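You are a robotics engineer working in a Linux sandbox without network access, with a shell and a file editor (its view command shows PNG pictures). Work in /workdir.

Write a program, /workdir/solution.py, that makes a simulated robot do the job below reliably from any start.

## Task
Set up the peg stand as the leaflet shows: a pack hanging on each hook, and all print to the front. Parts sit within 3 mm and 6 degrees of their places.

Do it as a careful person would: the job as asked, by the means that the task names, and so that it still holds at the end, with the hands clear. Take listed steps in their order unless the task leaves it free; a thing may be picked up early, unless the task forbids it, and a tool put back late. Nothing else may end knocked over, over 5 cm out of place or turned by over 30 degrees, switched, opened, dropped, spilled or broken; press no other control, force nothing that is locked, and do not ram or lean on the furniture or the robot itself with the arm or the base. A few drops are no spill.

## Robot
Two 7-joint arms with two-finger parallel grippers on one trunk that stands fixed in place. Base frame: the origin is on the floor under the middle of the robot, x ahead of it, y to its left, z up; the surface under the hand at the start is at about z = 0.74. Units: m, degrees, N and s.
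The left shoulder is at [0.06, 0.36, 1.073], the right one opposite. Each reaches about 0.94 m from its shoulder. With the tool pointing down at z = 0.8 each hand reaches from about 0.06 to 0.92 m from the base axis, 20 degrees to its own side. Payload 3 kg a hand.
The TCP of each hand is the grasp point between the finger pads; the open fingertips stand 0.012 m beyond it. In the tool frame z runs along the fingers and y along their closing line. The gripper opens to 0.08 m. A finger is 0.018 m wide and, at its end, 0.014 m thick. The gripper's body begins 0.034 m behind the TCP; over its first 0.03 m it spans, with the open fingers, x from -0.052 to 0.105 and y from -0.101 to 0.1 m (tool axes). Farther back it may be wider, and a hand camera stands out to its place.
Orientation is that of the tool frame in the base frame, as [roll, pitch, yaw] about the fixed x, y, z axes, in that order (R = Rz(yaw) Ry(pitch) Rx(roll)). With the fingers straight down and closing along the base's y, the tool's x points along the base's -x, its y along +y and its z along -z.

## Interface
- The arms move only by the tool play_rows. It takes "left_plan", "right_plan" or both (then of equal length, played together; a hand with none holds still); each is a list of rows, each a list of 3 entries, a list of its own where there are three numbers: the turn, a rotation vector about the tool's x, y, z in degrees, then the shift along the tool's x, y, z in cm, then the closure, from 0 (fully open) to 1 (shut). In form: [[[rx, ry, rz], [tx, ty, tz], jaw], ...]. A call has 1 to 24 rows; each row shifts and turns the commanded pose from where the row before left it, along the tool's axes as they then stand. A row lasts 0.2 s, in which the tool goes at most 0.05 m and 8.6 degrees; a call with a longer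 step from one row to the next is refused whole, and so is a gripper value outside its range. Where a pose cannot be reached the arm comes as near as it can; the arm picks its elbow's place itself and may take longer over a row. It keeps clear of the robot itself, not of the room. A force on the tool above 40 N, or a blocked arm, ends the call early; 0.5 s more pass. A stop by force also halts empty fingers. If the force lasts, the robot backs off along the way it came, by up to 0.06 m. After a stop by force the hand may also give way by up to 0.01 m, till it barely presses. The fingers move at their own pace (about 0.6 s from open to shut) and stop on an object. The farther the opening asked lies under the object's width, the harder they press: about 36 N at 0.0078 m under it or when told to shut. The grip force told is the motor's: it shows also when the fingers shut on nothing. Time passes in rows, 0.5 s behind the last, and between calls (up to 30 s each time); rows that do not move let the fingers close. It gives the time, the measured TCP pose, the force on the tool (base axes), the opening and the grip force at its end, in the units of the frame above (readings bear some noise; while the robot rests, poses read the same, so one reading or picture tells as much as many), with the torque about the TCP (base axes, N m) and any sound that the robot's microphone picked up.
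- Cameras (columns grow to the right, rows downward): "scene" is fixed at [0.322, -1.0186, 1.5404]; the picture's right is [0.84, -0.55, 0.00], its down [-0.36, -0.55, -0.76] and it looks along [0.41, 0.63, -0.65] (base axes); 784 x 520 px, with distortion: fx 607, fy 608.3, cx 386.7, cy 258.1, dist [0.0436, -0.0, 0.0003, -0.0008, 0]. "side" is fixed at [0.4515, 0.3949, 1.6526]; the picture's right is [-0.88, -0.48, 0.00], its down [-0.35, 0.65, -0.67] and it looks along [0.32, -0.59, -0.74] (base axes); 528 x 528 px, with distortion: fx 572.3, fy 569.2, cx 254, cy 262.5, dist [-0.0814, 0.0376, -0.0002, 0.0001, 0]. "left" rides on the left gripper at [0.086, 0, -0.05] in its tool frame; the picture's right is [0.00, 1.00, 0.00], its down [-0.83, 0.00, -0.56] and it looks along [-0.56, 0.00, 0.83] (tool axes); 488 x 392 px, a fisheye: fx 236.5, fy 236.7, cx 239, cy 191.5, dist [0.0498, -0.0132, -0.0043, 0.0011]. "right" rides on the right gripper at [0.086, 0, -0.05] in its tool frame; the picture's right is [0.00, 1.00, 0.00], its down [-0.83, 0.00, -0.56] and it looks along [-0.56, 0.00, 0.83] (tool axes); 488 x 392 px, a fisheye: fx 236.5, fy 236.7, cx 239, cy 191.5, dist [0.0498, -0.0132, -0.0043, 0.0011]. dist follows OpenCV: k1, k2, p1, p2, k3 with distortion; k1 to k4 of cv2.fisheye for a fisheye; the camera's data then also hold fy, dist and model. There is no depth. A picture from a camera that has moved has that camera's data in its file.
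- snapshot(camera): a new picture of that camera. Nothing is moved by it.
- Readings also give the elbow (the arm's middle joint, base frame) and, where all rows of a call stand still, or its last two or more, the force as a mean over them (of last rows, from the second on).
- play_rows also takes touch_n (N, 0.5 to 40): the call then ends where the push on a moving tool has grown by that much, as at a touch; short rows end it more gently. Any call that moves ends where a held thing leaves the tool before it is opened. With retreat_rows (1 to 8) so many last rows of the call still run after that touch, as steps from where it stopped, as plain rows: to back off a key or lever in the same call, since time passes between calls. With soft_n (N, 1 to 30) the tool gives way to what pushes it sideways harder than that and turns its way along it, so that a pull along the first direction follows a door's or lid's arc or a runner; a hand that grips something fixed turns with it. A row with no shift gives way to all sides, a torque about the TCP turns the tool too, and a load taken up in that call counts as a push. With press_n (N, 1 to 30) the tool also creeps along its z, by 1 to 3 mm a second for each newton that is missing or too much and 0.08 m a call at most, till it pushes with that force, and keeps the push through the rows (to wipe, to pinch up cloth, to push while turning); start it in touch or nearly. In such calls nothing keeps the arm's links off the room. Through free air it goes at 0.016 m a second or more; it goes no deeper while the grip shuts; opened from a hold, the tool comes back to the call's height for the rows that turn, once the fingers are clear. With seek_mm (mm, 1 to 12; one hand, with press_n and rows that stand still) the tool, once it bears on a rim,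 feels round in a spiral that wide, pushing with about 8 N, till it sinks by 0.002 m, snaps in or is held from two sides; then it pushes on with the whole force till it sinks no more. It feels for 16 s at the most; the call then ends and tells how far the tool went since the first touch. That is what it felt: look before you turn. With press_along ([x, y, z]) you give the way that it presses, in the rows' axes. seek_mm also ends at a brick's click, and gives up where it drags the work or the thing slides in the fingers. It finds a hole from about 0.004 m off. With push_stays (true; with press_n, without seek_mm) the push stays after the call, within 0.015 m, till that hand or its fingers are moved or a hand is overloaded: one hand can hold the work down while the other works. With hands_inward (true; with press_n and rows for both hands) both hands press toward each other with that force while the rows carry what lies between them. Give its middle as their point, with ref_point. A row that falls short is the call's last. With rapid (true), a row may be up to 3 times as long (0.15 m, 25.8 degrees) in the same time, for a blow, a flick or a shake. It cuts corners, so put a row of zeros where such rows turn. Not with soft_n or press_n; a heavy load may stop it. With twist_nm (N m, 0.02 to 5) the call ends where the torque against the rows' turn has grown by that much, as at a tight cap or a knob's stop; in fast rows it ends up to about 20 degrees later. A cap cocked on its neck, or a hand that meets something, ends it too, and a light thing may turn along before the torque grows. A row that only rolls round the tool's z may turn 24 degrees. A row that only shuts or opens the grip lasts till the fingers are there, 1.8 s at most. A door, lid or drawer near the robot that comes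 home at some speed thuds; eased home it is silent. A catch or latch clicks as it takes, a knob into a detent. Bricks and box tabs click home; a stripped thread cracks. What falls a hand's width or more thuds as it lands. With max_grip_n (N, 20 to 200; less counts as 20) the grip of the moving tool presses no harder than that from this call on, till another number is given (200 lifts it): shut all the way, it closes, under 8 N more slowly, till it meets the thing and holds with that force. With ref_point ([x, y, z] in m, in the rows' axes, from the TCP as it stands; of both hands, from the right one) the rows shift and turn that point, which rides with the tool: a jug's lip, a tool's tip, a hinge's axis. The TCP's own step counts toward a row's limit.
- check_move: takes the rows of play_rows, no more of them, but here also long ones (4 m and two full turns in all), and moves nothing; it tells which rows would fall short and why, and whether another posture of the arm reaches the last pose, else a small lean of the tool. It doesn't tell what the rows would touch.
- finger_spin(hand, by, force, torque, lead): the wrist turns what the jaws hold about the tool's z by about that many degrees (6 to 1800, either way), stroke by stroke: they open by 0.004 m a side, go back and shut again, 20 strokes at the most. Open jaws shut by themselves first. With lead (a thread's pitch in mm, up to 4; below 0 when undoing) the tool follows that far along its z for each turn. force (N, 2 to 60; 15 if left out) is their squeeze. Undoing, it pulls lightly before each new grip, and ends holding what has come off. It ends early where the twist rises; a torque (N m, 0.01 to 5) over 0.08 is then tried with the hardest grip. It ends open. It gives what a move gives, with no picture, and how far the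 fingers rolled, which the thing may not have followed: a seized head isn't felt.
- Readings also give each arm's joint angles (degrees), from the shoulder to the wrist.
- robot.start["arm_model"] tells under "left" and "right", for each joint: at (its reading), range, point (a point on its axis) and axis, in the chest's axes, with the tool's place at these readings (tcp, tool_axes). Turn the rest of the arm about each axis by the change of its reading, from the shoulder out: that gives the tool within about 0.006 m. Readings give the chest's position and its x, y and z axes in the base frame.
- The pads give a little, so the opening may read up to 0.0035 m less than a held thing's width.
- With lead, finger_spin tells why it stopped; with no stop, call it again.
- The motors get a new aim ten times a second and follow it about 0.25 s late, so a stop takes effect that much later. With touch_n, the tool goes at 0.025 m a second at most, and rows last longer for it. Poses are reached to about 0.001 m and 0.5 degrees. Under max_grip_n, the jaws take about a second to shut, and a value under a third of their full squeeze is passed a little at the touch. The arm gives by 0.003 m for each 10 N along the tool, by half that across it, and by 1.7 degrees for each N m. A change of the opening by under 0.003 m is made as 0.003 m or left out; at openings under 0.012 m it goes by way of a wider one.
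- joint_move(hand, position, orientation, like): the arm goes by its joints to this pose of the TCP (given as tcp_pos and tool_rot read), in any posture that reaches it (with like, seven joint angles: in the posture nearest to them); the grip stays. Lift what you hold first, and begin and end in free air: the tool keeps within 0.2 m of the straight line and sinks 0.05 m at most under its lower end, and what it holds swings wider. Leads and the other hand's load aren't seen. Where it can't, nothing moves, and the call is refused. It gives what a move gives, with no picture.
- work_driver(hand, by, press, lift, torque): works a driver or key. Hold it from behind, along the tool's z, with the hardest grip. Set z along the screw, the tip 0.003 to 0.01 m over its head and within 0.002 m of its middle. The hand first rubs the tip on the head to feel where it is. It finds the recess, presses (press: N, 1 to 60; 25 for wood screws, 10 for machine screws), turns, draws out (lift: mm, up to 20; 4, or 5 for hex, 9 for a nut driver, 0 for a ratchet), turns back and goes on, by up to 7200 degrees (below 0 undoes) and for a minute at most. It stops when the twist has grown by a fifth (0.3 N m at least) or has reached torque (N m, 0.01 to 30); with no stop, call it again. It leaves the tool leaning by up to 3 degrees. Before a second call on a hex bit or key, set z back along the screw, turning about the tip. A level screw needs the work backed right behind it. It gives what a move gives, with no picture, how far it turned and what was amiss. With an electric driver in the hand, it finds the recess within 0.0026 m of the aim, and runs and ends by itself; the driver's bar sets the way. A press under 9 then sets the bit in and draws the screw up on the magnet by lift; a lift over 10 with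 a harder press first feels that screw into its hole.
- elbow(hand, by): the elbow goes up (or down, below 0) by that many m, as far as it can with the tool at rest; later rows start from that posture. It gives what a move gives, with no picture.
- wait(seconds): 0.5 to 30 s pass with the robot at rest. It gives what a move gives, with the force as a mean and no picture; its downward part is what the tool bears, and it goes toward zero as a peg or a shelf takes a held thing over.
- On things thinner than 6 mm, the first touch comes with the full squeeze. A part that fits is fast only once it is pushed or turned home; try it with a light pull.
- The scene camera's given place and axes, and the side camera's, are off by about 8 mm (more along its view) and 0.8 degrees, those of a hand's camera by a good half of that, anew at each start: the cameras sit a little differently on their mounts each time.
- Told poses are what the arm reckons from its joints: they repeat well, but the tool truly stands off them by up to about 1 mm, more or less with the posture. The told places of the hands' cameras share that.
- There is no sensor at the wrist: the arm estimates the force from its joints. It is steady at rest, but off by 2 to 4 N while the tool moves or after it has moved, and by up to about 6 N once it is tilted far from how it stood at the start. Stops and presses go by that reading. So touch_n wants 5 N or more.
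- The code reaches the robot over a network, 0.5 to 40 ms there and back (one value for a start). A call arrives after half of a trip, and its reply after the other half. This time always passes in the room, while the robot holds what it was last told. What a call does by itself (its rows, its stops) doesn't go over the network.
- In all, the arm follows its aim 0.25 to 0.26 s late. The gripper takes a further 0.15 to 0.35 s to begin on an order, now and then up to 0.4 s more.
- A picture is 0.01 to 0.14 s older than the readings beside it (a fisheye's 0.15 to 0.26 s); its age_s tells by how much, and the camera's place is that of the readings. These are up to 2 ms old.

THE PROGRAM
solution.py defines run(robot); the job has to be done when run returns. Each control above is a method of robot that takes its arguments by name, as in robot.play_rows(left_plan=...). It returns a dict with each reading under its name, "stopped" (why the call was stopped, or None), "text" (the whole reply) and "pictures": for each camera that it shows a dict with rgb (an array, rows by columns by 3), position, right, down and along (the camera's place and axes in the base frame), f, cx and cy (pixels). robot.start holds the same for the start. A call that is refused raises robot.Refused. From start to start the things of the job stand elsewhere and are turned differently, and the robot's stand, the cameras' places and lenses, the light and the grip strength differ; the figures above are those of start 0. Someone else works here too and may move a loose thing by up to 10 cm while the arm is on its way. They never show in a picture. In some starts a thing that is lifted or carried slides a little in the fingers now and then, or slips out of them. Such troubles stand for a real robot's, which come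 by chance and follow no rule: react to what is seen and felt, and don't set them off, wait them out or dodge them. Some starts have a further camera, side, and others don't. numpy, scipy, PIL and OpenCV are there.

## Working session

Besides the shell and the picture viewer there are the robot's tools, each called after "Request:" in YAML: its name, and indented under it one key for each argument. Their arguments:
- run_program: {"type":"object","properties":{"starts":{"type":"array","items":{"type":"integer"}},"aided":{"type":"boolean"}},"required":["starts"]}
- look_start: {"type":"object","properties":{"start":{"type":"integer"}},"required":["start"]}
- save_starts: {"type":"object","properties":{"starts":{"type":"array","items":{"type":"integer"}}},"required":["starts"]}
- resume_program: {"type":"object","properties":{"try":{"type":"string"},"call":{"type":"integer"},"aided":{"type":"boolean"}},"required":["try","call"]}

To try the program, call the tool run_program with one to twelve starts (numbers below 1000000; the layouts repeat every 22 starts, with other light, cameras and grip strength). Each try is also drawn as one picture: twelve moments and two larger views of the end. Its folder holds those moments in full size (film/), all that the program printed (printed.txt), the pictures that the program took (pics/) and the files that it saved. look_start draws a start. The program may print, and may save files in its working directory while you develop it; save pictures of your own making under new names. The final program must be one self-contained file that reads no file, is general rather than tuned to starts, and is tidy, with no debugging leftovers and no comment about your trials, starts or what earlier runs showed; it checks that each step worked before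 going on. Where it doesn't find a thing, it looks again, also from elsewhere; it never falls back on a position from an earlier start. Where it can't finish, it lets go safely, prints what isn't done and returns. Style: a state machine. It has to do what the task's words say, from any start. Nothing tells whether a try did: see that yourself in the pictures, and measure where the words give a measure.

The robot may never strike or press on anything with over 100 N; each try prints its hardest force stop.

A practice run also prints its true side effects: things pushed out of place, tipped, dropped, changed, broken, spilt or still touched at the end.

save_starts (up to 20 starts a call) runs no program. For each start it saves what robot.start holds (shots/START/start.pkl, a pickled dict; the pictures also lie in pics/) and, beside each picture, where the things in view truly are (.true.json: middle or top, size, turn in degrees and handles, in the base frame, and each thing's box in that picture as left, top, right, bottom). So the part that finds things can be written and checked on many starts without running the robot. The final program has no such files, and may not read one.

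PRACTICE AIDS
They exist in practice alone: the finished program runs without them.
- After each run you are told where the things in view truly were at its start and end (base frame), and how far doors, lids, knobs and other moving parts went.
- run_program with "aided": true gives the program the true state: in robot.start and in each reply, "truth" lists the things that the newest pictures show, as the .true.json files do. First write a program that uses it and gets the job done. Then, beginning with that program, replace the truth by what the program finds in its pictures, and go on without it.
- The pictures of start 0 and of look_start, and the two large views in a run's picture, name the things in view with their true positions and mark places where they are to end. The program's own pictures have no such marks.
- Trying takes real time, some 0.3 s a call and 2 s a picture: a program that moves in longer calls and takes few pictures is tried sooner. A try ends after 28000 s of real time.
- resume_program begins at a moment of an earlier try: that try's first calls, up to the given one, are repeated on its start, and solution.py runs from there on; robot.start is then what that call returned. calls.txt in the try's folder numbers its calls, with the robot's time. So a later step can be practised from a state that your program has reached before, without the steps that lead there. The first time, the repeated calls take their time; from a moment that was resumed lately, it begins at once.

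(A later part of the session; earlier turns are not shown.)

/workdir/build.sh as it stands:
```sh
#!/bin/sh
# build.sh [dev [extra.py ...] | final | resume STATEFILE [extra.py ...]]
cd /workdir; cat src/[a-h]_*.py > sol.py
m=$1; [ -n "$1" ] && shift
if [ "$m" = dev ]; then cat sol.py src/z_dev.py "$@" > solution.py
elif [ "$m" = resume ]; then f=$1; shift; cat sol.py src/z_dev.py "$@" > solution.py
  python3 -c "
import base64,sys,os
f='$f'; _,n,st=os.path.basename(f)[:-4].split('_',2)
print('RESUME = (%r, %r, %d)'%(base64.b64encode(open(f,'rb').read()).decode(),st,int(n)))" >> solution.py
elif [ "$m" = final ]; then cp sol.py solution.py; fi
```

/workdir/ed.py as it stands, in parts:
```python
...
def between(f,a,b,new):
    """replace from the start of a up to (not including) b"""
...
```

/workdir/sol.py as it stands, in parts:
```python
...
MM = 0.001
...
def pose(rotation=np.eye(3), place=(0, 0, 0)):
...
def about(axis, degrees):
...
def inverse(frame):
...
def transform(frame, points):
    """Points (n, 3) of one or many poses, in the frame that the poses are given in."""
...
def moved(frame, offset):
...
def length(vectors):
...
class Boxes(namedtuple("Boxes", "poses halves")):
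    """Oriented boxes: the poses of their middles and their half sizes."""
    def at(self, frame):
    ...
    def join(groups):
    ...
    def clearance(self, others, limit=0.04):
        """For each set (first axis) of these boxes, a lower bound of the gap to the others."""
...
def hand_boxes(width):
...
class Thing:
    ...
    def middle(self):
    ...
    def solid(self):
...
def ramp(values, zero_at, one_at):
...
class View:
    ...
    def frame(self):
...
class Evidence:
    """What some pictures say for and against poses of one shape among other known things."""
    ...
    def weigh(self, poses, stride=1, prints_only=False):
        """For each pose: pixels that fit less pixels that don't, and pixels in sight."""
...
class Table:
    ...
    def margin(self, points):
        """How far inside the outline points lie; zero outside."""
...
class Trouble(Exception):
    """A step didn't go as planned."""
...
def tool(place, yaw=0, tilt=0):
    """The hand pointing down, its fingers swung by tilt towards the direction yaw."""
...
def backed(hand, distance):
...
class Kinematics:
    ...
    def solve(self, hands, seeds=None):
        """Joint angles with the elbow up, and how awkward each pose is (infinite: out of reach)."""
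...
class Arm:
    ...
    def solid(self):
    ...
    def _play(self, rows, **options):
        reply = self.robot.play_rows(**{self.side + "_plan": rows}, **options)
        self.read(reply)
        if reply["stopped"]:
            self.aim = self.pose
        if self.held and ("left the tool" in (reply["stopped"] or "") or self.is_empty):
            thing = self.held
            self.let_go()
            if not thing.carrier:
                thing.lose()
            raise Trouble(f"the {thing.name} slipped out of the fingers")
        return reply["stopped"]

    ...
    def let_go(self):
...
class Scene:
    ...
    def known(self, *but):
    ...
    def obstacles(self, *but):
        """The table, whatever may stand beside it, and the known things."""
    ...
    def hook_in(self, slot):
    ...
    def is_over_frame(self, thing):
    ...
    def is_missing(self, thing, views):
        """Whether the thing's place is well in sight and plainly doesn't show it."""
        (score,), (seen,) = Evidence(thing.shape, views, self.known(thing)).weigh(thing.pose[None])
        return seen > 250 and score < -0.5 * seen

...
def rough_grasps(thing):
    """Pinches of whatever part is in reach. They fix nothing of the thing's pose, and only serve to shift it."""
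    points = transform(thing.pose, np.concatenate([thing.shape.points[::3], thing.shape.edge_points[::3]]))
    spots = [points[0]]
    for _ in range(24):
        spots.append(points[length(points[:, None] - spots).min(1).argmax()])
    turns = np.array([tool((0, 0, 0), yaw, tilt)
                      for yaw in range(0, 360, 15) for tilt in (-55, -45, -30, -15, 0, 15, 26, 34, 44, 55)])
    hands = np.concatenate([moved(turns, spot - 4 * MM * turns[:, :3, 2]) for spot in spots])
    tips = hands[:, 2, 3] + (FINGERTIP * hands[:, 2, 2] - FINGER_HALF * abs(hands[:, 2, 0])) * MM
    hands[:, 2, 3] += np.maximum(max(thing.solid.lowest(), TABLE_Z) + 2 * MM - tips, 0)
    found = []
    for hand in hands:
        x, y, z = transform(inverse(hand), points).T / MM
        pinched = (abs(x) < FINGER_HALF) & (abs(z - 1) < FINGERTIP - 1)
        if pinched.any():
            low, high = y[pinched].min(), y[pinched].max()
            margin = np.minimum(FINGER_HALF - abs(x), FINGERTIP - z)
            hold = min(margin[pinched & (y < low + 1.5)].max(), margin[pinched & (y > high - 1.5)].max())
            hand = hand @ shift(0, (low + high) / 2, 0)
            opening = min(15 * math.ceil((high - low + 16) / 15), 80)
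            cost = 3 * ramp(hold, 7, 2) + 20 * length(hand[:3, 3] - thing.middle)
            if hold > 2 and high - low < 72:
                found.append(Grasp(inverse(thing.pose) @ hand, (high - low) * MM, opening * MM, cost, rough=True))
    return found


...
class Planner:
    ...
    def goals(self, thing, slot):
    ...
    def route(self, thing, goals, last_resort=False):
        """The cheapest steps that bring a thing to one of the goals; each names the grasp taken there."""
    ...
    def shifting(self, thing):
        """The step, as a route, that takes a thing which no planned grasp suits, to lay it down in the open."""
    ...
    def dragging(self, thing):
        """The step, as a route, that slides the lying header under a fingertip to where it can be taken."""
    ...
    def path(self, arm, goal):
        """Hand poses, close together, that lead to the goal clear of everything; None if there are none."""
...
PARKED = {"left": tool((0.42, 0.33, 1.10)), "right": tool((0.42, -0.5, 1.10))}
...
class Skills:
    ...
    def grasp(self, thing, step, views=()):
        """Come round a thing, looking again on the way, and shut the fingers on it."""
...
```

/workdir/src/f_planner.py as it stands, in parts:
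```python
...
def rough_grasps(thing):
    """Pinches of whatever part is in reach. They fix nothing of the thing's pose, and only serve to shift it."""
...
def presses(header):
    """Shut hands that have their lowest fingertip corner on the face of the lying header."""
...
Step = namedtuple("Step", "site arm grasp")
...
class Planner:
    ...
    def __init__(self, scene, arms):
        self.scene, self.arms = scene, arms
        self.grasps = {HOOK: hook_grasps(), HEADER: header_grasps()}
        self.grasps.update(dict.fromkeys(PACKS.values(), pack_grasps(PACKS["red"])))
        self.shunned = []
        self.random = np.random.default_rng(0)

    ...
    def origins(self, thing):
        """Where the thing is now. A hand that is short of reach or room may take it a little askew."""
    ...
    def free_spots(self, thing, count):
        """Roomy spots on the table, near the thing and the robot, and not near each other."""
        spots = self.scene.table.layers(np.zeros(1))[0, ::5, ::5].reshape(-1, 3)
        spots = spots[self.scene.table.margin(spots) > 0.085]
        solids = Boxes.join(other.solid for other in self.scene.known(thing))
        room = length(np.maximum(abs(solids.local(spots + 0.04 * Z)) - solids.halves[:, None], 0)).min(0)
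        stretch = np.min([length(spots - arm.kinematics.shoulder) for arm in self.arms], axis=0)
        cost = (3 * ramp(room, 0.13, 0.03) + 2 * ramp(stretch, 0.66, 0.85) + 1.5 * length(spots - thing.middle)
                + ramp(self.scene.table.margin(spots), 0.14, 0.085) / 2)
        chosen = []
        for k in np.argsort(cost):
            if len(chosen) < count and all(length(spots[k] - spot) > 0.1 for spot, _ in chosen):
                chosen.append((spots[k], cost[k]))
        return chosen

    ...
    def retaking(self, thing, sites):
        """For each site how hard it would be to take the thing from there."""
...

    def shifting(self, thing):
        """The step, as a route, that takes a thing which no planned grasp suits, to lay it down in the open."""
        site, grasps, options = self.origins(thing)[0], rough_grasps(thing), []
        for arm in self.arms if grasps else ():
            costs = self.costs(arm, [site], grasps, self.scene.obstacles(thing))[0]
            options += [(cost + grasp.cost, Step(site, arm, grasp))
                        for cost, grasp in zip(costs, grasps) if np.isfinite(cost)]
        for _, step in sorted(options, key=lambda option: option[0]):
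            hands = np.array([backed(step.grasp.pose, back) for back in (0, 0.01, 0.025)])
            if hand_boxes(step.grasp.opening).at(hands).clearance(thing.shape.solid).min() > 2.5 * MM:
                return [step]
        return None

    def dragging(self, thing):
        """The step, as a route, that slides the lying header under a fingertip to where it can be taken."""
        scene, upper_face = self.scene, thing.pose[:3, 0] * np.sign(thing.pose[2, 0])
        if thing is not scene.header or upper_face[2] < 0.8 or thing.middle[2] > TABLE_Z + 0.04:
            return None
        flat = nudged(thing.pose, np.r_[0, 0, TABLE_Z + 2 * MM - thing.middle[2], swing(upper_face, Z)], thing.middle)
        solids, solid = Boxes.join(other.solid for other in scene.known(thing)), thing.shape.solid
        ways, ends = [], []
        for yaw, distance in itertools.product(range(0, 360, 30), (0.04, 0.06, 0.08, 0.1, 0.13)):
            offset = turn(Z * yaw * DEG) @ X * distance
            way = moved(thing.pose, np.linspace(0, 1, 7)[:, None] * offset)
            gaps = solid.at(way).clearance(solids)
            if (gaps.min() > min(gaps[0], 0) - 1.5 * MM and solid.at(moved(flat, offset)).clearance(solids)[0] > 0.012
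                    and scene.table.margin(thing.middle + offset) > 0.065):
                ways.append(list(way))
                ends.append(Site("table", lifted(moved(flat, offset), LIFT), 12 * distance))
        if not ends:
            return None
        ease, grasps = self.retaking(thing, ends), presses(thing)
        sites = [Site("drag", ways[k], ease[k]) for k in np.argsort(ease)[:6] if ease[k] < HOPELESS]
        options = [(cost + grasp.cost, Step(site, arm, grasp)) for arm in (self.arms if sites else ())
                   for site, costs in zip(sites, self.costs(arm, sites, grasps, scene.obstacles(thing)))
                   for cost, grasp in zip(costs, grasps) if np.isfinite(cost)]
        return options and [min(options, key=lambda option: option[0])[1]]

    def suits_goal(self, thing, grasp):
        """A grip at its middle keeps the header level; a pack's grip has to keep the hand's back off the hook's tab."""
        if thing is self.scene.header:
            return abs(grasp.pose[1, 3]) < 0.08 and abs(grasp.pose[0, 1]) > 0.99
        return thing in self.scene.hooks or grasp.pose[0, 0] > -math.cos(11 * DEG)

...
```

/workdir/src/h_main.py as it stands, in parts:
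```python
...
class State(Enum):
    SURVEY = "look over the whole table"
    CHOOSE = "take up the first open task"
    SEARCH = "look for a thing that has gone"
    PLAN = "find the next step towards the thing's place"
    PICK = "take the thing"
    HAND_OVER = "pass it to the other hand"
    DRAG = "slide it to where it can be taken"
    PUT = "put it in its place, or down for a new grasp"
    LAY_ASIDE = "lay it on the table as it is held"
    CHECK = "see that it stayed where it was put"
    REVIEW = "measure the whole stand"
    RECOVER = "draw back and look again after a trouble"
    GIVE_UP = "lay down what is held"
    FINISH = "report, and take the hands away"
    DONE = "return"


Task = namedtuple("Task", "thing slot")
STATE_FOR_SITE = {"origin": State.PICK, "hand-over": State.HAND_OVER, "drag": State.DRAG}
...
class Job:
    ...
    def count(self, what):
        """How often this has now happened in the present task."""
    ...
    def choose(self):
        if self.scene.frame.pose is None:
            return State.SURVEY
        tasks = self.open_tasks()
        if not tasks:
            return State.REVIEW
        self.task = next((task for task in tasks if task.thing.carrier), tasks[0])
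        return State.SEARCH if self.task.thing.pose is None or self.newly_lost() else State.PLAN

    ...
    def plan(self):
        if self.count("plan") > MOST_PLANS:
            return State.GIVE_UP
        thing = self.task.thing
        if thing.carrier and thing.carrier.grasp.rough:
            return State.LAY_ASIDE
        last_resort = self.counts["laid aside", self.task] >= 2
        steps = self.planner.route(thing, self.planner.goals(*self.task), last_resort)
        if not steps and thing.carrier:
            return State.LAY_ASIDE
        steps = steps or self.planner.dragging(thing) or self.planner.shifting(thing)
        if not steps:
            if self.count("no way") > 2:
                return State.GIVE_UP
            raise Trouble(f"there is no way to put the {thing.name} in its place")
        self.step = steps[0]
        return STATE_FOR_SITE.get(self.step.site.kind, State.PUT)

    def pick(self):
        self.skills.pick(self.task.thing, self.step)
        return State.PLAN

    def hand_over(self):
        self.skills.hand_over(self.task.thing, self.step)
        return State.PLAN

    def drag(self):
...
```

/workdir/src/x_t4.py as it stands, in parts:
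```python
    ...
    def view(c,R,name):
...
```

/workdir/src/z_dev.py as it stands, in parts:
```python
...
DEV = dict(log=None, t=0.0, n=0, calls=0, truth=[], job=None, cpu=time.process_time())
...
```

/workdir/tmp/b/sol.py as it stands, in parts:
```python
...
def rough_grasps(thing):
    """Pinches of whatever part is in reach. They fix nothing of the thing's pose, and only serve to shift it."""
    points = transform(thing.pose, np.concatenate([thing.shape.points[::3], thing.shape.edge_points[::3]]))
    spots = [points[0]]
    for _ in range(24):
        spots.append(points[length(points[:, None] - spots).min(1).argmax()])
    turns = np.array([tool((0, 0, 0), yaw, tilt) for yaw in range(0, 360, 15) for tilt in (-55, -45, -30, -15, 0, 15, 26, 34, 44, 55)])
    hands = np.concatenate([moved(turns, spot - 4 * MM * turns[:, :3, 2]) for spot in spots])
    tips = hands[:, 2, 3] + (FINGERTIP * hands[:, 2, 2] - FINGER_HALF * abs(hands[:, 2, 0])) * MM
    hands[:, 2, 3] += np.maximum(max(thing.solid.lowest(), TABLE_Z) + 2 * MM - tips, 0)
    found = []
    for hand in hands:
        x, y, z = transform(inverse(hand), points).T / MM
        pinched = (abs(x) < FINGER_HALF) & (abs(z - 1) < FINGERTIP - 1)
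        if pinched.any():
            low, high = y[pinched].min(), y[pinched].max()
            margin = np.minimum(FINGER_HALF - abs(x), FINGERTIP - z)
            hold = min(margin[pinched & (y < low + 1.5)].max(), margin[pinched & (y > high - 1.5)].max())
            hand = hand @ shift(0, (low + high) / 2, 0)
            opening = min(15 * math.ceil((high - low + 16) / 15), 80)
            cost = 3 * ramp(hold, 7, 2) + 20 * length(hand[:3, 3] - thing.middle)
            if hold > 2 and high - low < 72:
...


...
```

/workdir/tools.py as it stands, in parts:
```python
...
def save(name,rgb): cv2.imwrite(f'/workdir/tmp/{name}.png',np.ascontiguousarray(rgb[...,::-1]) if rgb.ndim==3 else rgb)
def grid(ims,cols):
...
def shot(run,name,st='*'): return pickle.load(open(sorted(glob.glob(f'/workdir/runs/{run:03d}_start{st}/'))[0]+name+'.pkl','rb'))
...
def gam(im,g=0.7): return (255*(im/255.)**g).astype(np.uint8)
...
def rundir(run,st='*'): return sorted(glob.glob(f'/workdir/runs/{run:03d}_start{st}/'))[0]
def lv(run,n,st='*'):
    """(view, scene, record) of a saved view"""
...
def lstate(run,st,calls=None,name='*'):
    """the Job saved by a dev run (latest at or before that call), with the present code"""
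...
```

```bash
cd /workdir && sed -n '60,$p' tools.py | cut -c1-200; cat > tmp/v1.py <<'E'
import sys; sys.path.insert(0,'/workdir')
from tools import *
ims=[shot(42,'v%03d'%k,136)['rgb'] for k in (30,48,49)]+[shot(42,'v%03d'%k,133)['rgb'] for k in (37,38,39)]
save('a',grid([gam(i) for i in ims],3))
E
python tmp/v1.py
```

```text
        for t in shot(run,v,st)['truth']: th[(t['name'],tuple(t['centre']))]=t
    return list(th.values())
def mkview(s,cam):
    import sol as S
    return S.View(cam,s['pic']['rgb'],S.pose(s['R'],s['p']),S.finger_boxes(s['w']).at(S.pose(s['R'],s['p'])))
def vcam(view):
    c=view.camera; F=view.frame
    return Cam(dict(rgb=view.image.clip(0,255).astype(np.uint8),position=F[:3,3],right=F[:3,0],down=F[:3,1],along=F[:3,2],f=c.focal[0],fy=c.focal[1],cx=c.centre[0],cy=c.centre[1],dist=c.bend,model='fi
def show(view,things,target=None,span=.2,size=400,g=.7):
    c=vcam(view); v=c if target is None else virt(c,target,span,size); im=gam(v.rgb,g).copy()
    for t in things:
        if t.pose is not None: draw_boxes(im,v,t.solid)
    return im
def perr(T,U):
    import sol as S
    return np.r_[(T[:3,3]-U[:3,3])*1e3,np.degrees(S.turn_vector(T@S.inverse(U)))].round(1)
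np.set_printoptions(precision=2,suppress=True,linewidth=200)
# ---- dev-build views
_cams={}
def rundir(run,st='*'): return sorted(glob.glob(f'/workdir/runs/{run:03d}_start{st}/'))[0]
def lv(run,n,st='*'):
    """(view, scene, record) of a saved view"""
    import sol as S, math
    d=pickle.load(open(rundir(run,st)+'v%03d.pkl'%n,'rb'))
    key=(run,st,d['side'])
    if key not in _cams:
        c=S.Camera.__new__(S.Camera); c.focal,c.centre,c.bend,c.told_mount,c.wood=d['focal'],d['centre'],d['bend'],d['told'],d['wood']
        c.size=d['rgb'].shape[1::-1]; c.rays=c._rays(); c.usable=(c.rays[...,2]>math.cos(60*S.DEG))&((c.rays@c.told_mount[2,:3])>0.26)
        c.mount_information=np.diag(np.array([4e-3,4e-3,7e-3]+[0.6*S.DEG]*3)**-2); _cams[key]=c
    c=_cams[key]; c.mount_error=d['mount_error']
    v=S.View(c,d['rgb'],d['hand'],S.Boxes(*d['parts'])); v.rgb=d['rgb']; v.n=n
    sc=S.Scene()
    for t,p in zip(sc.things,d['poses']): t.pose=p
    if d['margins'] is not None:
        t=sc.table=S.Table.__new__(S.Table); t.margins=d['margins']/200.
        t.grid=np.stack(np.meshgrid([S.TABLE_Z],np.arange(0.2,1.4,t.CELL),np.arange(-1.2,0.8,t.CELL),indexing="ij"),-1)[...,[1,2,0]]
    return v,sc,d
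def tshow(v,d,target,span=.09,size=450,g=1.0,lines=True):
    """close view with the true things (upright assumed) drawn"""
    c=vcam(v); c.rgb=v.rgb; w=virt(c,target,span,size,up=-c.R[:,1]); im=gam(w.rgb,g).copy()
    if lines:
        for n,s,T in true_things(d['truth']):
            if np.linalg.norm(T[:3,3]-target)<0.25 and n!='leaflet': draw_boxes(im,w,s.solid.at(T))
    return im
def dotview(v,thing,others,target,span,size=450,gain=1.3):
    import sol as S
    c=vcam(v); c.rgb=v.rgb; w=virt(c,target,span,size,up=-c.R[:,1]); im=(gam(w.rgb,.8)*gain).clip(0,255).astype(np.uint8)
    p,g,_,e,wt=S.edge_errors(v,thing,S.Boxes.join([t.solid for t in others]+[thing.solid,v.robot_parts]),2)
    for q,ee,ww in zip(w.proj(p),e,wt):
        cv2.circle(im,tuple((q*16).astype(int)),22,(0,255,0) if abs(ee)<.5 and ww>.5 else (255,0,0) if ww>.5 else (255,0,255),-1,cv2.LINE_AA,4)
    return im
def tthing(d,name,near=None):
    import sol as S
    c=[(s,T) for nm,s,T in true_things(d['truth']) if nm==name]
    s,T=min(c,key=lambda q:np.linalg.norm(q[1][:3,3]-(d['hand'][:3,3] if near is None else near)))
    t=S.Thing(name,s); t.pose=T; return t

def lstate(run,st,calls=None,name='*'):
    """the Job saved by a dev run (latest at or before that call), with the present code"""
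    import importlib, types
    m=sys.modules.get('devsol')
    if m is None:
        m=sys.modules['devsol']=types.ModuleType('devsol'); exec(compile(open('/workdir/sol.py').read()+open('/workdir/src/z_dev.py').read(),'devsol','exec'),m.__dict__)
        m.DEV['log']=sys.stdout
    fs=[f for f in sorted(glob.glob(rundir(run,st)+'state_*_%s.bin'%name)) if calls is None or int(f.split('state_')[1][:4])<=calls]
    job=m.load_state(open(fs[-1],'rb').read(),None); m.DEV['job']=job
    return m,job

def pv(run,st,name,cal,w=0.036):
    """View of a picture of a run without logs; cal=(run, view no) of a dev run of the same start and hand"""
    import sol as S
    f=rundir(run,st)+'pics/'+name; j=json.load(open(f+'.json')); rgb=cv2.imread(f+'.png')[...,::-1].copy()
    v,sc,d=lv(cal[0],cal[1],st); c=v.camera; assert d['side'] in name
    F=S.pose(S.turn(S.turn_vector(np.array([j['right'],j['down'],j['along']]).T)),j['position'])
    hand=F@S.inverse(c.told_mount)
    v=S.View(c,rgb,hand,S.finger_boxes(w).at(hand)); v.rgb=rgb; v.n=name
    return v,sc
```

View /workdir/tmp/a.png

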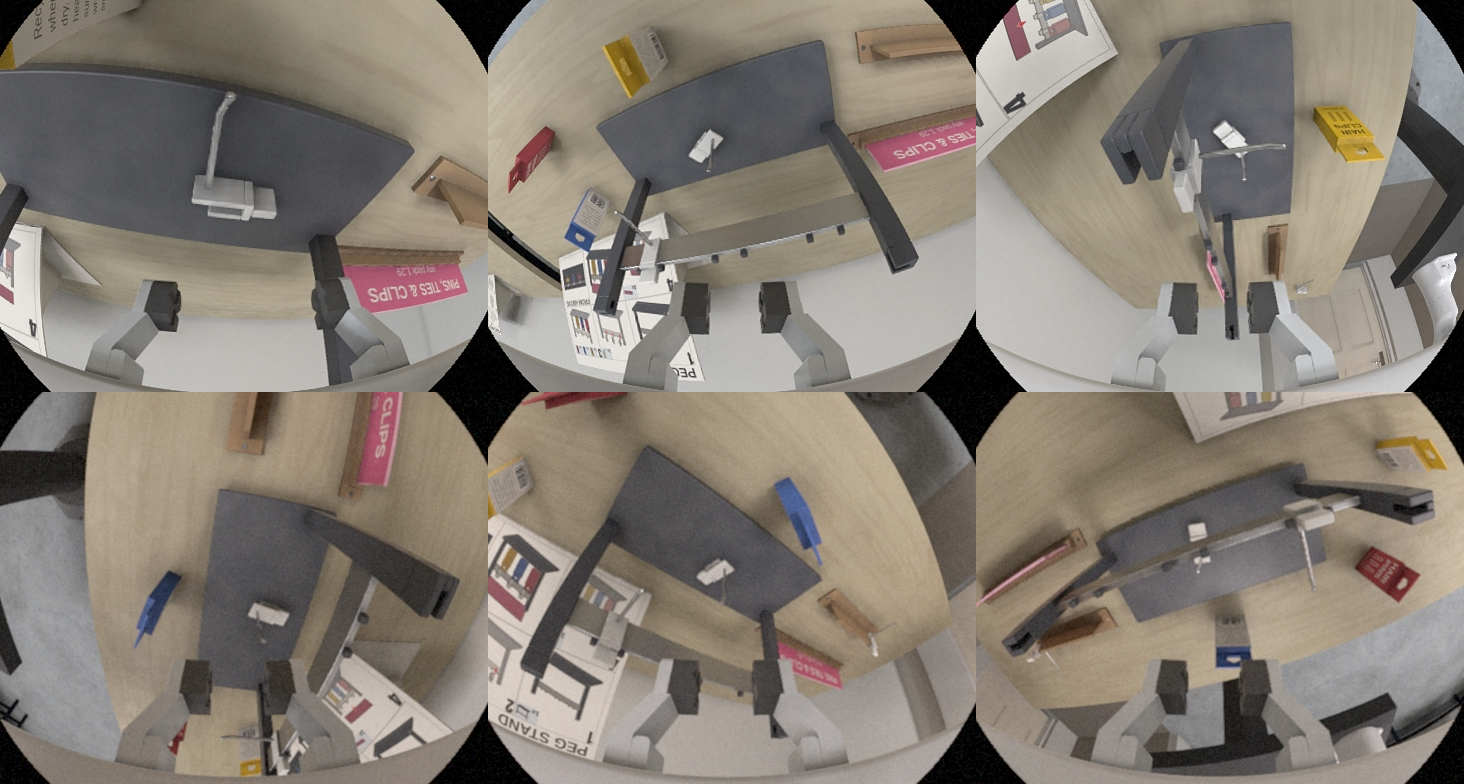

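```bash
cd /workdir && cat > t_up2.py <<'E'
import sys; sys.path.insert(0,'/workdir')
from tools import *
import time
for run,st,call in ((42,133,152),(42,136,212),(42,136,117)):
    m,job=lstate(run,st,call,'plan'); sc=job.scene; pl=job.planner; h=job.task.thing
    print('---',st,call,(m.inverse(sc.frame.pose)@h.pose)[:3,3]*1e3)
    for p in [None]+sc.packs:
        if p is not None:
            if m.length(p.middle-h.middle)>.25: continue
            keep,p.pose=p.pose,None
        t=time.time(); print('without',p and p.name); r=pl.route(h,pl.goals(*job.task))
        if not r: pl.shifting(h)
        print('%.0fs'%(time.time()-t))
        if p is not None: p.pose=keep
E
python t_up2.py 2>&1 | cut -c1-260; sed -n 60,158p src/b_shapes.py
```

```text
--- 133 152 [-19.8   7.7  20.4]
without None
   0.0 #0    route NONE
   0.0 #0    shifting None
2s
without blue pack
   0.0 #0    route NONE
   0.0 #0    shifting ('left', '(0.7569 -0.1366 0.7906)[180.  34. 165.]', 'w 2', 'y[-30   0 -24] from[-83   3 -56] cam[ 6  0 -8]')
7s
--- 136 212 [-26.2 -24.9  19.9]
without None
   0.0 #0    route NONE
   0.0 #0    shifting None
2s
without blue pack
   0.0 #0    route NONE
   0.0 #0    shifting None
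2s
without yellow pack
   0.0 #0    route NONE
   0.0 #0    shifting ('right', '(0.7600 -0.3055 0.7905)[180.  34. 165.]', 'w 2', 'y[-30  -1 -24] from[-83 -37 -41] cam[ 6 -6 -6]')
2s
--- 136 117 [-48.7  50.   22.8]
without None
   0.0 #0    route NONE
   0.0 #0    shifting ('right', '(0.7545 -0.2490 0.7768)[-180.   15. -165.]', 'w 40', 'z[  3 -14   1] from[-25 -97  -5] cam[-9  3 -2]')
2s
without yellow pack
   0.0 #0    route origin lean0 right z[ -9 -10  -5] from[-50 -87   0] cam[-9  5  0] | table (0.5986 -0.6907 0.7499)[-90.   0.  90.] right x[ 0 -9 22] from[  0 -64  77] cam[0 8 6] | bar lean0 right 
5s
    def _outline(self, rods, spacing):
        columns = []

        def along(start, end):
            n = max(2, round(length(end - start) / spacing))
            return start + np.outer((np.arange(n) + 0.5) / n, end - start)

        def add(points, direction, outward, radius=0.0):
            columns.append((points, *(np.tile(way, (len(points), 1)) for way in (unit(direction), outward)),
                            np.full(len(points), radius)))

        for frame, half in zip(*self.blocks):
            for axis, u, v in itertools.product(range(3), (-1, 1), (-1, 1)):
                a, b, c = (frame[:3, (axis + k) % 3] * half[(axis + k) % 3] for k in range(3))
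                middle = frame[:3, 3] + u * b + v * c
                points = along(middle - a, middle + a)
                filled = sum(self.blocks.contain(points + 0.1 * MM * (i * unit(b) + j * unit(c)))
                             for i in (-1, 1) for j in (-1, 1))
                add(points[filled == 1], a, u * unit(b) + v * unit(c))
        for start, end, radius in rods:
            start, end = np.array(start) * MM, np.array(end) * MM
            for side in (radius, -radius):
                add(along(start, end), end - start, np.zeros(3), side * MM)
        self.edge_points, self.edge_ways, self.edge_outwards, self.edge_radii = map(np.concatenate, zip(*columns))
        self.spacing = spacing


HOOK_PITCH = 85
BASE_TOP = 12
BAR_TOP = 164
POST_TOP = 216
SLOT_FLOOR = 200.4
RACK_PITCH = 65
RACK_TOP = 50
PRONG_DROP = 21.8
PRONG_REACH = 67.5
PRONG_SAG = 1.2
PACK_HEIGHT = 106.2
HOLE_MIDDLE = 91.3
HANG_HEIGHT = 96.2
HOLE_TOP = 98.5
PACK_AHEAD = 35
HEADER_HALF = 140
HEADER_HEIGHT = 70
HOLDER_FLOOR = 6
HOLDER_TOP = 21

LYING = [about(Y, 90), about(Y, -90), about(X, 90), about(X, -90)]

FRAME = Shape(
    [(box((-110.4, 30), 150.2, (5.4, BASE_TOP)), "dark"), (box(3.1, 127.6, (136.3, BAR_TOP)), None)]
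    + [(part, "dark") for side in (-1, 1) for part in (
        box(7.6, (127.6 * side, 146.8 * side), (BASE_TOP, SLOT_FLOOR)),
        box((2.3, 7.6), (127.6 * side, 146.8 * side), (SLOT_FLOOR, POST_TOP)),
        box((-7.6, -2.3), (127.6 * side, 146.8 * side), (SLOT_FLOOR, POST_TOP)),
        box(2.3, (140.5 * side, 146.8 * side), (SLOT_FLOOR, POST_TOP)))]
    + [(box(3, (10.9 * side, 16.5 * side), (BAR_TOP, 171.5), shift(0, k * HOOK_PITCH, 0)), "dark")
       for k in (-1, 0, 1) for side in (-1, 1)],
    spacing=2.5, points=1200)

RACK = Shape([(box(20, 105, (0, 5)), "brown"), (box(3, 90, (5, RACK_TOP)), "brown")], spacing=3)

HOOK = Shape(
    [(box(3.3, 9.8, (4.8, 19.8)), "white"), (box(7.3, 9.9, (0, 4.8)), "white"),
     (box((-7.3, -3.5), 9.9, (-29.7, 0)), "white"), (box((3.4, 7.3), 9.9, (-19, 0)), "white")],
    rods=[((-7.3, 0, -PRONG_DROP), (-56, 0, -PRONG_DROP), 1.2), ((-56, 0, -PRONG_DROP), (-PRONG_REACH, 0, -18), 1.2)],
    rod_colour="label", rests=[np.eye(4), about(Y, -150), about(Y, 90)] + LYING[2:], spacing=1.2, points=450)

PACKS = {colour: Shape(
    [(box(9.7, 22.6, (0, 78.2)), colour), (box(1.1, 22.6, (78.2, 86.4)), colour),
     (box(1.1, 22.6, (HOLE_TOP, PACK_HEIGHT)), colour)]
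    + [(part, colour) for side in (-1, 1) for part in (
        box(1.1, (7.9 * side, 22.6 * side), (86.4, HOLE_TOP)),
        box(1.1, (0, 10 * side), (0, 4.5), shift(0, 0, HOLE_TOP) @ about(X, -27 * side)))],
    prints=[(box((9.6, 11), 23, (0, 78.2)), "label")], rests=[np.eye(4)] + LYING, flips=[about(Z, 180)], points=700)
    for colour in ("red", "blue", "yellow")}


def header_board(bottom):
    """The header's part and its prints, with its lower edge at that height."""
    base = shift(0, 0, bottom)
    return ([(box(2, HEADER_HALF, (0, HEADER_HEIGHT), base), "pale")],
            [(box((-3, -1.9), HEADER_HALF, (0, HEADER_HEIGHT), base), "pink"),
             (box((-3, -1.9), 114, (39, 60), base), "title")])


HEADER = Shape(*header_board(0), rests=LYING[:2], spacing=3, points=1000,
               flips=[about(Z, 180)] + [shift(0, 0, HEADER_HEIGHT) @ about(axis, 180) for axis in (X, Y)])

HOLDER_PARTS = [(box(15, 160, (0, HOLDER_FLOOR)), "brown")] + [
    (box((2.5 * side, 8 * side), 146, (HOLDER_FLOOR, HOLDER_TOP)), "brown") for side in (-1, 1)]
HOLDER = Shape(HOLDER_PARTS, spacing=4)
FULL_HOLDER = Shape(HOLDER_PARTS + header_board(HOLDER_FLOOR)[0], header_board(HOLDER_FLOOR)[1], spacing=4, points=1200)

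LEAFLET = Shape([(box((0, 3), 210, (0, 300), shift(0, 0, 4) @ about(Y, 30)), "paper"),
                 (box((0, 190), 210, (0, 3)), None)], spacing=8, points=900)

FINGERTIP = 12
FINGER_HALF = 9
```

```bash
cd /workdir && cat > t_fall5.py <<'E'
"""t_fall5.py kind seed n x0 x1 y0 y1: things in random rests near the frame; route, else drag/shift; else with neighbours taken away"""
import sys; sys.path.insert(0,'/workdir')
from tools import *
import time
kind=sys.argv[1]; rng=np.random.default_rng(int(sys.argv[2])); N=int(sys.argv[3]); x0,x1,y0,y1=map(float,sys.argv[4:8]); C={}
def jobfor(run,st,slot):
    if (run,st,slot) not in C:
        for f in sorted(glob.glob(rundir(run,st)+'state_*_plan.bin')):
            S,job=lstate(run,st,int(f.split('state_')[1][:4]),'plan')
            if kind in job.task.thing.name and job.task.slot==slot and not job.task.thing.carrier: break
        C[run,st,slot]=S,job
    return C[run,st,slot]
n={}
for k in range(N):
    run,st=41,[111,122,126,127,114,117,120,129][rng.integers(8)]; slot=None if kind=='header' else int(rng.integers(3))
    S,job=jobfor(run,st,slot); S.DEV['job']=job; S.DEV['log']=open('/dev/null','w'); th=job.task.thing; sc=job.scene; pl=job.planner
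    for arm in job.skills.arms: arm.pose=S.PARKED[arm.side]; arm.joints=arm.kinematics.solve(arm.pose[None])[0][0]; arm.held=None
    th.carrier=None; F=sc.frame.pose[:3,3]
    while True:
        ri=rng.integers(len(th.shape.rests)); p=F+[rng.uniform(x0,x1),rng.uniform(y0,y1),0]
        P=S.about(S.Z,rng.uniform(0,360))@th.shape.rests[ri]; mid=S.transform(P,th.shape.middle[None])[0]
        ok=False
        for z in (S.TABLE_Z+.0003,S.TABLE_Z+.0125):
            th.pose=S.moved(P,np.r_[p[:2]-mid[:2],z]); g=th.solid.clearance(S.Boxes.join(t.solid for t in sc.known(th)))[0]
            if g>0 and (z<S.TABLE_Z+.005 or g<.002 and sc.is_over_frame(th)): ok=True; break
        if ok and sc.table.margin(th.middle)>.02 and not (kind!='header' and ri==0): break
    t=time.time(); txt='%d %s slot %s rest %d rel %s'%(k,st,slot,ri,((th.middle-F)*1e3).round()[:2]); res=''; gone=[]
    near=sorted((o for o in sc.parts if o is not th and S.length(o.middle-th.middle)<.2+o.shape.radius/2),key=lambda o:S.length(o.middle-th.middle)+.3*sc.is_over_frame(o))
    while True:
        r=pl.route(th,pl.goals(*job.task))
        if r: res+='route'; break
        if pl.dragging(th): res+='drag'; break
        d=pl.shifting(th)
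        if d: res+='shift'; txt+=' tilt %.0f'%np.degrees(np.arccos(-(th.pose@d[0].grasp.pose)[2,2])); break
        if not near: res='NONE'; break
        o=near.pop(0); res+=o.name.split()[-1][:2].upper()+('!' if sc.is_over_frame(o) else '')+'-'; gone.append((o,o.pose)); o.pose=None
    for o,p in gone: o.pose=p
    n[res]=n.get(res,0)+1
    if res!='route': print(txt,res,'%.0fs'%(time.time()-t),flush=True)
print(n)
E
cat > tmp/e.py <<'E'
import sys; sys.path.insert(0,'/workdir'); from ed import *
sub('f_planner.py',"""    turns = np.array([tool((0, 0, 0), yaw, tilt)
                      for yaw in range(0, 360, 15) for tilt in (-55, -45, -30, -15, 0, 15, 26, 34, 44, 55)])
""","""    turns = np.array([tool((0, 0, 0), yaw, tilt) for yaw in range(0, 360, 15)
                      for tilt in (-65, -55, -45, -30, -15, 0, 15, 26, 34, 44, 55, 65, 74)])
""")
sub('d_arm.py',"""            thing = self.held
            self.let_go()
""","""            thing, self.aim = self.held, self.pose
            self.let_go()
""")
sub('e_scene.py',"""        \"\"\"Whether the thing's place is well in sight and plainly doesn't show it.\"\"\"
        (score,), (seen,) = Evidence(thing.shape, views, self.known(thing)).weigh(thing.pose[None])
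""","""        \"\"\"Whether the thing's place is well in sight, not right before the lens, and plainly doesn't show it.\"\"\"
        views = [view for view in views if length(view.frame[:3, 3] - thing.middle) > thing.shape.radius + 0.03]
        if not views:
            return False
        (score,), (seen,) = Evidence(thing.shape, views, self.known(thing)).weigh(thing.pose[None])
""")
E
python tmp/e.py && ./build.sh && python t_up2.py 2>&1 | cut -c1-200 | grep -A2 -e --- -e "without None" | head -20
python - <<'E'
import sys; sys.path.insert(0,'/workdir')
from tools import *
import sol as S
v,sc,d=lv(42,30,136); p=sc.packs[2]; print(S.length(v.frame[:3,3]-p.middle),p.shape.radius, sc.is_missing(p,[v]))
E
```

```text
--- 133 152 [-19.8   7.7  20.4]
without None
   0.0 #0    route NONE
   0.0 #0    shifting None
--
--- 136 212 [-26.2 -24.9  19.9]
without None
   0.0 #0    route NONE
   0.0 #0    shifting None
--
--- 136 117 [-48.7  50.   22.8]
without None
   0.0 #0    route NONE
   0.0 #0    shifting ('right', '(0.7545 -0.2490 0.7768)[-180.   15. -165.]', 'w 40', 'z[  3 -14   1] from[-25 -97  -5] cam[-9  3 -2]')
0.0835853179632266 0.061671830965266246 False
```

```bash
cd /workdir && (timeout 560 python t_fall5.py hook 1 60 -0.12 0.06 -0.15 0.15 > tmp/f1.txt 2>&1 &) ; timeout 560 python t_fall5.py pack 2 60 -0.12 0.04 -0.15 0.15 > tmp/f2.txt 2>&1; sleep 5; cat tmp/f1.txt tmp/f2.txt
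```

```text
1 129 slot 2 rest 2 rel [ 29. -27.] NONE 5s
2 111 slot 0 rest 4 rel [-23. -51.] tilt 55 PA-shift 7s
3 120 slot 0 rest 1 rel [ -38. -110.] tilt 34 shift 3s
4 129 slot 0 rest 2 rel [ 15. -66.] PA-HO!-HO!-route 11s
5 126 slot 0 rest 4 rel [53. 67.] NONE 3s
8 117 slot 2 rest 4 rel [-35. -68.] tilt 15 shift 7s
9 129 slot 2 rest 3 rel [ 10. 101.] NONE 4s
10 127 slot 0 rest 3 rel [-33. 118.] tilt 34 shift 2s
12 120 slot 2 rest 4 rel [-90. -37.] tilt 0 shift 8s
13 111 slot 2 rest 3 rel [ -49. -148.] tilt 26 shift 6s
15 111 slot 2 rest 2 rel [-42. 110.] tilt 34 shift 3s
17 120 slot 2 rest 1 rel [17. 59.] NONE 2s
18 122 slot 1 rest 1 rel [ -54. -117.] tilt 26 shift 3s
19 127 slot 1 rest 1 rel [-63. -56.] tilt 26 shift 7s
20 122 slot 2 rest 4 rel [22. 78.] NONE 2s
21 120 slot 1 rest 4 rel [4. 0.] tilt 26 shift 3s
22 111 slot 1 rest 2 rel [-96.   2.] tilt 0 shift 2s
23 122 slot 2 rest 1 rel [18.  8.] NONE 2s
25 127 slot 2 rest 3 rel [-86. -32.] tilt 0 shift 7s
26 111 slot 2 rest 2 rel [55. 38.] NONE 2s
28 129 slot 0 rest 4 rel [-51. -36.] tilt 26 shift 3s
29 111 slot 0 rest 2 rel [-40. -87.] tilt 55 shift 4s
30 127 slot 0 rest 3 rel [ 60. -71.] NONE 2s
31 126 slot 0 rest 3 rel [25. 39.] NONE 5s
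32 129 slot 2 rest 1 rel [-40. -38.] tilt 15 shift 7s
33 111 slot 2 rest 3 rel [-12. -64.] tilt 26 PA-shift 8s
34 120 slot 0 rest 2 rel [53. 12.] NONE 3s
35 111 slot 0 rest 1 rel [ -17. -102.] tilt 65 PA-PA-PA-HO!-shift 12s
36 117 slot 2 rest 4 rel [ -96. -136.] tilt 15 shift 6s
37 126 slot 2 rest 1 rel [23. 51.] NONE 2s
40 129 slot 0 rest 3 rel [ -91. -143.] tilt 15 shift 1s
41 122 slot 2 rest 2 rel [ 50. -45.] NONE 1s
42 117 slot 1 rest 2 rel [-30. -23.] tilt 65 shift 3s
44 114 slot 1 rest 4 rel [ -8. -75.] tilt 34 PA-PA-PA-HO!-shift 7s
45 114 slot 2 rest 4 rel [-3. 25.] tilt 15 PA-shift 4s
47 122 slot 0 rest 1 rel [-109.   42.] tilt 15 shift 8s
48 127 slot 0 rest 1 rel [-97.  92.] tilt 30 shift 8s
50 129 slot 2 rest 1 rel [-65. -98.] tilt 0 shift 7s
51 114 slot 2 rest 1 rel [-8. -0.] tilt 26 PA-shift 7s
52 114 slot 2 rest 2 rel [29. 94.] NONE 4s
53 111 slot 0 rest 3 rel [-91. -17.] tilt 26 PA-shift 6s
54 111 slot 1 rest 1 rel [-22. -22.] tilt 34 PA-shift 4s
55 122 slot 2 rest 3 rel [-51.  34.] tilt 15 shift 5s
57 129 slot 1 rest 2 rel [-71. -64.] tilt 55 shift 4s
58 117 slot 2 rest 4 rel [-70.  63.] tilt 15 shift 7s
59 117 slot 2 rest 1 rel [-22. -30.] tilt 65 shift 8s
{'route': 14, 'NONE': 13, 'PA-shift': 6, 'shift': 24, 'PA-HO!-HO!-route': 1, 'PA-PA-PA-HO!-shift': 2}
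0 120 slot 0 rest 1 rel [ -3. -94.] NONE 6s
1 114 slot 0 rest 3 rel [-13. -23.] tilt 55 PA-shift 4s
4 114 slot 2 rest 2 rel [-17. -28.] tilt 34 shift 1s
5 120 slot 2 rest 3 rel [-104.  -15.] tilt 55 shift 2s
6 114 slot 1 rest 3 rel [30. 75.] NONE 11s
7 114 slot 2 rest 3 rel [28. 85.] NONE 10s
8 111 slot 0 rest 1 rel [-58. -40.] tilt 34 shift 2s
9 111 slot 1 rest 3 rel [-22. -64.] tilt 55 shift 2s
10 126 slot 1 rest 4 rel [-23. 140.] tilt 15 shift 2s
12 114 slot 0 rest 4 rel [-13. -88.] tilt 34 PA-shift 3s
13 122 slot 1 rest 3 rel [-95. -33.] tilt 55 shift 4s
15 126 slot 2 rest 4 rel [-41. 124.] tilt 26 shift 5s
16 117 slot 1 rest 4 rel [-102.  -91.] tilt 65 shift 5s
18 122 slot 2 rest 3 rel [  40. -150.] tilt 55 shift 1s
19 114 slot 2 rest 3 rel [-103.  -49.] tilt 30 shift 2s
20 120 slot 0 rest 1 rel [-7. 10.] tilt 34 PA-shift 3s
23 127 slot 2 rest 3 rel [40. 85.] NONE 5s
24 126 slot 2 rest 3 rel [19. 90.] tilt 65 HE-PA!-shift 3s
25 127 slot 0 rest 1 rel [-29. -46.] tilt 55 PA-HO!-shift 6s
26 120 slot 0 rest 3 rel [ 12. -93.] NONE 6s
27 122 slot 1 rest 1 rel [ 11. -36.] NONE 11s
```

```bash
cd /workdir && cat > tmp/e.py <<'E'
import sys; sys.path.insert(0,'/workdir'); from ed import *
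sub('f_planner.py',"""        self.shunned = []
""","""        self.shunned, self.tight_spots = [], []
""")
sub('f_planner.py',"""                + ramp(self.scene.table.margin(spots), 0.14, 0.085) / 2)
""","""                + ramp(self.scene.table.margin(spots), 0.14, 0.085) / 2
                + sum(4 * ramp(length(spots - spot), 0.32, 0.15) for spot in self.tight_spots))
""")
between('f_planner.py',"    def shifting(self, thing):","    def dragging(self, thing):",'''    def takings(self, sites, grasps, obstacles):
        """All steps that can be made of these sites and grasps, the cheapest first."""
        options = [(cost + grasp.cost, Step(site, arm, grasp)) for arm in (self.arms if sites and grasps else ())
                   for site, costs in zip(sites, self.costs(arm, sites, grasps, obstacles))
                   for cost, grasp in zip(costs, grasps) if np.isfinite(cost)]
        return [step for _, step in sorted(options, key=lambda option: option[0])]

    def shifting(self, thing, *without):
        """The step, as a route, that takes a thing which no planned grasp suits, to lay it down in the open."""
        for step in self.takings(self.origins(thing)[:1], rough_grasps(thing), self.scene.obstacles(thing, *without)):
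            hands = np.array([backed(step.grasp.pose, back) for back in (0, 0.01, 0.025)])
            if hand_boxes(step.grasp.opening).at(hands).clearance(thing.shape.solid).min() > 2.5 * MM:
                return [step]
        return None

    def clearing(self, thing):
        """A part that keeps the hands from a thing, and the step that takes it away; None if there is none."""
        scene = self.scene
        laden = [scene.hook_in(slot) for slot in map(scene.hanging_slot, scene.known()) if slot is not None]
        near = [part for part in scene.known(thing, *laden)
                if part in scene.parts and length(part.middle - thing.middle) < 0.2 + part.shape.radius]
        if not self.shifting(thing, *near):
            return None
        self.tight_spots.append(thing.middle)
        for part in sorted(near, key=lambda part: (not scene.is_over_frame(part), part is not scene.header)):
            if self.shifting(thing, *(other for other in near if other is not part)):
                near.remove(part)
        for part in near:
            grasps = [grasp._replace(rough=True) for grasp in self.grasps[part.shape]]
            steps = self.takings(self.origins(part), grasps, scene.obstacles(part)) or self.shifting(part)
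            if steps:
                return part, steps[0]
        return None

    def is_in_tight_spot(self, thing):
        return thing.pose is not None and any(length(thing.middle - spot) < 0.03 for spot in self.tight_spots)

''')
sub('f_planner.py',"""        ease, grasps = self.retaking(thing, ends), presses(thing)
""","""        ease = self.retaking(thing, ends)
""")
between('f_planner.py',"""        options = [(cost + grasp.cost, Step(site, arm, grasp)) for arm in (self.arms if sites else ())""","    def suits_goal","""        return self.takings(sites, presses(thing), scene.obstacles(thing))[:1]

""")
sub('h_main.py',"""    PICK = "take the thing"
""","""    MAKE_ROOM = "turn to a part that keeps the hands from it"
    PICK = "take the thing"
""")
sub('h_main.py',"""        self.task = next((task for task in tasks if task.thing.carrier), tasks[0])
""","""        self.task = max(tasks, key=lambda task: (bool(task.thing.carrier), self.planner.is_in_tight_spot(task.thing)))
""")
sub('h_main.py',"""        if not steps:
            if self.count("no way") > 2:
                return State.GIVE_UP
            raise Trouble(f"there is no way to put the {thing.name} in its place")
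        self.step = steps[0]
        return STATE_FOR_SITE.get(self.step.site.kind, State.PUT)
""","""        if not steps:
            return State.MAKE_ROOM
        self.step = steps[0]
        return STATE_FOR_SITE.get(self.step.site.kind, State.PUT)

    def make_room(self):
        clearing = self.planner.clearing(self.task.thing)
        if not clearing:
            if self.count("no way") > 2:
                return State.GIVE_UP
            raise Trouble(f"there is no way to put the {self.task.thing.name} in its place")
        part, self.step = clearing
        self.task = Task(part, None)
        return State.PICK
""")
E
python tmp/e.py && ./build.sh && sed -n 80,145p src/z_dev.py | cut -c1-260; cat tmp/f2.txt | tail -12
```

```text
    e = perr(a.pose, hands[-1])
    if length(e[:3]) > 1.8: log('   move', a.side, len(hands), pstr(hands[-1]), e, 'q', np.degrees(a.joints).round().astype(int))
wrap(Arm, 'move', _move)
_mv = Arm.move
def mv(a, hands, *x, **k):
    try: return _mv(a, hands, *x, **k)
    except FellShort: log('   SHORT', a.side, pstr(hands[-1]), perr(a.pose, hands[-1]), 'q', np.degrees(a.joints).round(), 'other', pstr(a.other.pose), [l[:300] for l in DEV['text'].split('\n') if 'row' in l or 'reach' in l]); raise
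Arm.move = mv
def _ins(r, s, arm, base=None):
    if arm.held is s.scene.header and base: log('   header in seat', perr(arm.held.pose, s.scene.header_place()))
wrap(Skills, 'inspect', _ins)
def gdesc(g):
    T = g.pose; return '%s%s from%s cam%s' % ('xyz'[abs(T[:3, 1]).argmax()], (T[:3, 3] * 1e3).round().astype(int), (-T[:3, 2] * 100).round().astype(int), (T[:3, 0] * 10).round().astype(int))
wrap(Planner, 'route', lambda r, *a, **k: log('   route', 'NONE' if r is None else ' | '.join(
    '%s %s %s %s' % (s.site.kind, pstr(s.site.way[0]) if s.site.kind in ('table', 'hand-over') else 'lean%d' % round(angle_between(s.site.lean, np.eye(3))), s.arm.side, gdesc(s.grasp) if s.grasp else '') for s in r)))
wrap(Planner, 'shifting', lambda r, p, t: log('   shifting', r and (r[0].arm.side, pstr(t.pose @ r[0].grasp.pose), 'w %.0f' % (r[0].grasp.width * 1e3), gdesc(r[0].grasp))))
wrap(Planner, 'dragging', lambda r, p, t: log('   dragging', r and (r[0].arm.side, pstr(t.pose @ r[0].grasp.pose), (r[0].site.way[-1] - r[0].site.way[0])[:3, 3] * 1e3, r[0].site.cost, gdesc(r[0].grasp))))
wrap(Arm, 'wipe', lambda r, a, *x: log('   wipe', pstr(a.pose), a.force))
SHAPES = dict(FRAME=FRAME, RACK=RACK, HOLDER=HOLDER, HOOK=HOOK, HEADER=HEADER, LEAFLET=LEAFLET, **PACKS)
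class P(pickle.Pickler):
    def persistent_id(s, o):
        if isinstance(o, Spy): return 'robot'
        if isinstance(o, Shape): return [k for k, v in SHAPES.items() if v is o][0]
        if isinstance(o, np.ndarray) and o.size > 50000 and o.dtype != np.uint8: return 'big'
        if isinstance(o, type) and o.__name__ in globals() and globals()[o.__name__] is o: return 'class:' + o.__name__
def save_state(job, name):
    g, t = job.planner.grasps, job.scene.table; job.planner.grasps = None
    if t: t.small = np.rint(t.margins * 1000).clip(0, 255).astype(np.uint8)
    f = io.BytesIO(); P(f).dump((job, DEV['n'])); job.planner.grasps = g
    open('state_%04d_%s.bin' % (DEV['calls'], name), 'wb').write(zlib.compress(f.getvalue()))
def load_state(blob, robot):
    class U(pickle.Unpickler):
        def persistent_load(s, k): return robot if k == 'robot' else None if k == 'big' else globals()[k[6:]] if k.startswith('class:') else SHAPES[k]
    job, DEV['n'] = U(io.BytesIO(zlib.decompress(blob))).load()
    job.planner.grasps = Planner(job.scene, job.skills.arms).grasps
    job.planner.__dict__.setdefault('random', np.random.default_rng(0))
    for th in job.scene.things: th.__dict__.setdefault('is_dim', False)
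    t = job.scene.table; t.margins = t.small / 1000.
    t.grid = np.stack(np.meshgrid([TABLE_Z], np.arange(0.2, 1.4, t.CELL), np.arange(-1.2, 0.8, t.CELL), indexing="ij"), -1)[..., [1, 2, 0]]
    for a in job.skills.arms:
        c = a.camera; c.rays = c._rays(); c.usable = (c.rays[..., 2] > math.cos(60 * DEG)) & ((c.rays @ c.told_mount[2, :3]) > 0.26)
    return job
def spy_state(name):
    f = getattr(Job, name)
    def g(job):
        log(name.upper(), job.task and (job.task.thing.name, job.task.slot), 'cpu %.0f' % (time.process_time() - DEV['cpu']))
        if name in ('choose', 'plan', 'recover'): save_state(job, name)
        if name == 'plan' and DEV.get('at_plan'): DEV['at_plan'](job)
        try: return f(job)
        except Trouble as e: log('TROUBLE', e); raise
    setattr(Job, name, g)
for st in State:
    if st is not State.DONE: spy_state(st.name.lower())
RESUME = None
def run(robot):
    DEV['log'] = open('log.txt', 'w'); spy = Spy(robot)
    try:
        if RESUME:
            job = DEV['job'] = load_state(base64.b64decode(RESUME[0]), spy); DEV['calls'] = RESUME[2]
            job.run(State[RESUME[1].upper()])
        else:
            job = DEV['job'] = Job(spy); job.run()
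        sc = job.scene
        log('END', [(t.name, perr(t.pose, p)) for t, p in [(sc.packs[k], sc.pack_place(k)) for k in range(3)] + [(sc.header, sc.header_place())] if t.pose is not None])
    except Exception:
        log(traceback.format_exc()); print(traceback.format_exc()[-600:])
12 114 slot 0 rest 4 rel [-13. -88.] tilt 34 PA-shift 3s
13 122 slot 1 rest 3 rel [-95. -33.] tilt 55 shift 4s
15 126 slot 2 rest 4 rel [-41. 124.] tilt 26 shift 5s
16 117 slot 1 rest 4 rel [-102.  -91.] tilt 65 shift 5s
18 122 slot 2 rest 3 rel [  40. -150.] tilt 55 shift 1s
19 114 slot 2 rest 3 rel [-103.  -49.] tilt 30 shift 2s
20 120 slot 0 rest 1 rel [-7. 10.] tilt 34 PA-shift 3s
23 127 slot 2 rest 3 rel [40. 85.] NONE 5s
24 126 slot 2 rest 3 rel [19. 90.] tilt 65 HE-PA!-shift 3s
25 127 slot 0 rest 1 rel [-29. -46.] tilt 55 PA-HO!-shift 6s
26 120 slot 0 rest 3 rel [ 12. -93.] NONE 6s
27 122 slot 1 rest 1 rel [ 11. -36.] NONE 11s
```

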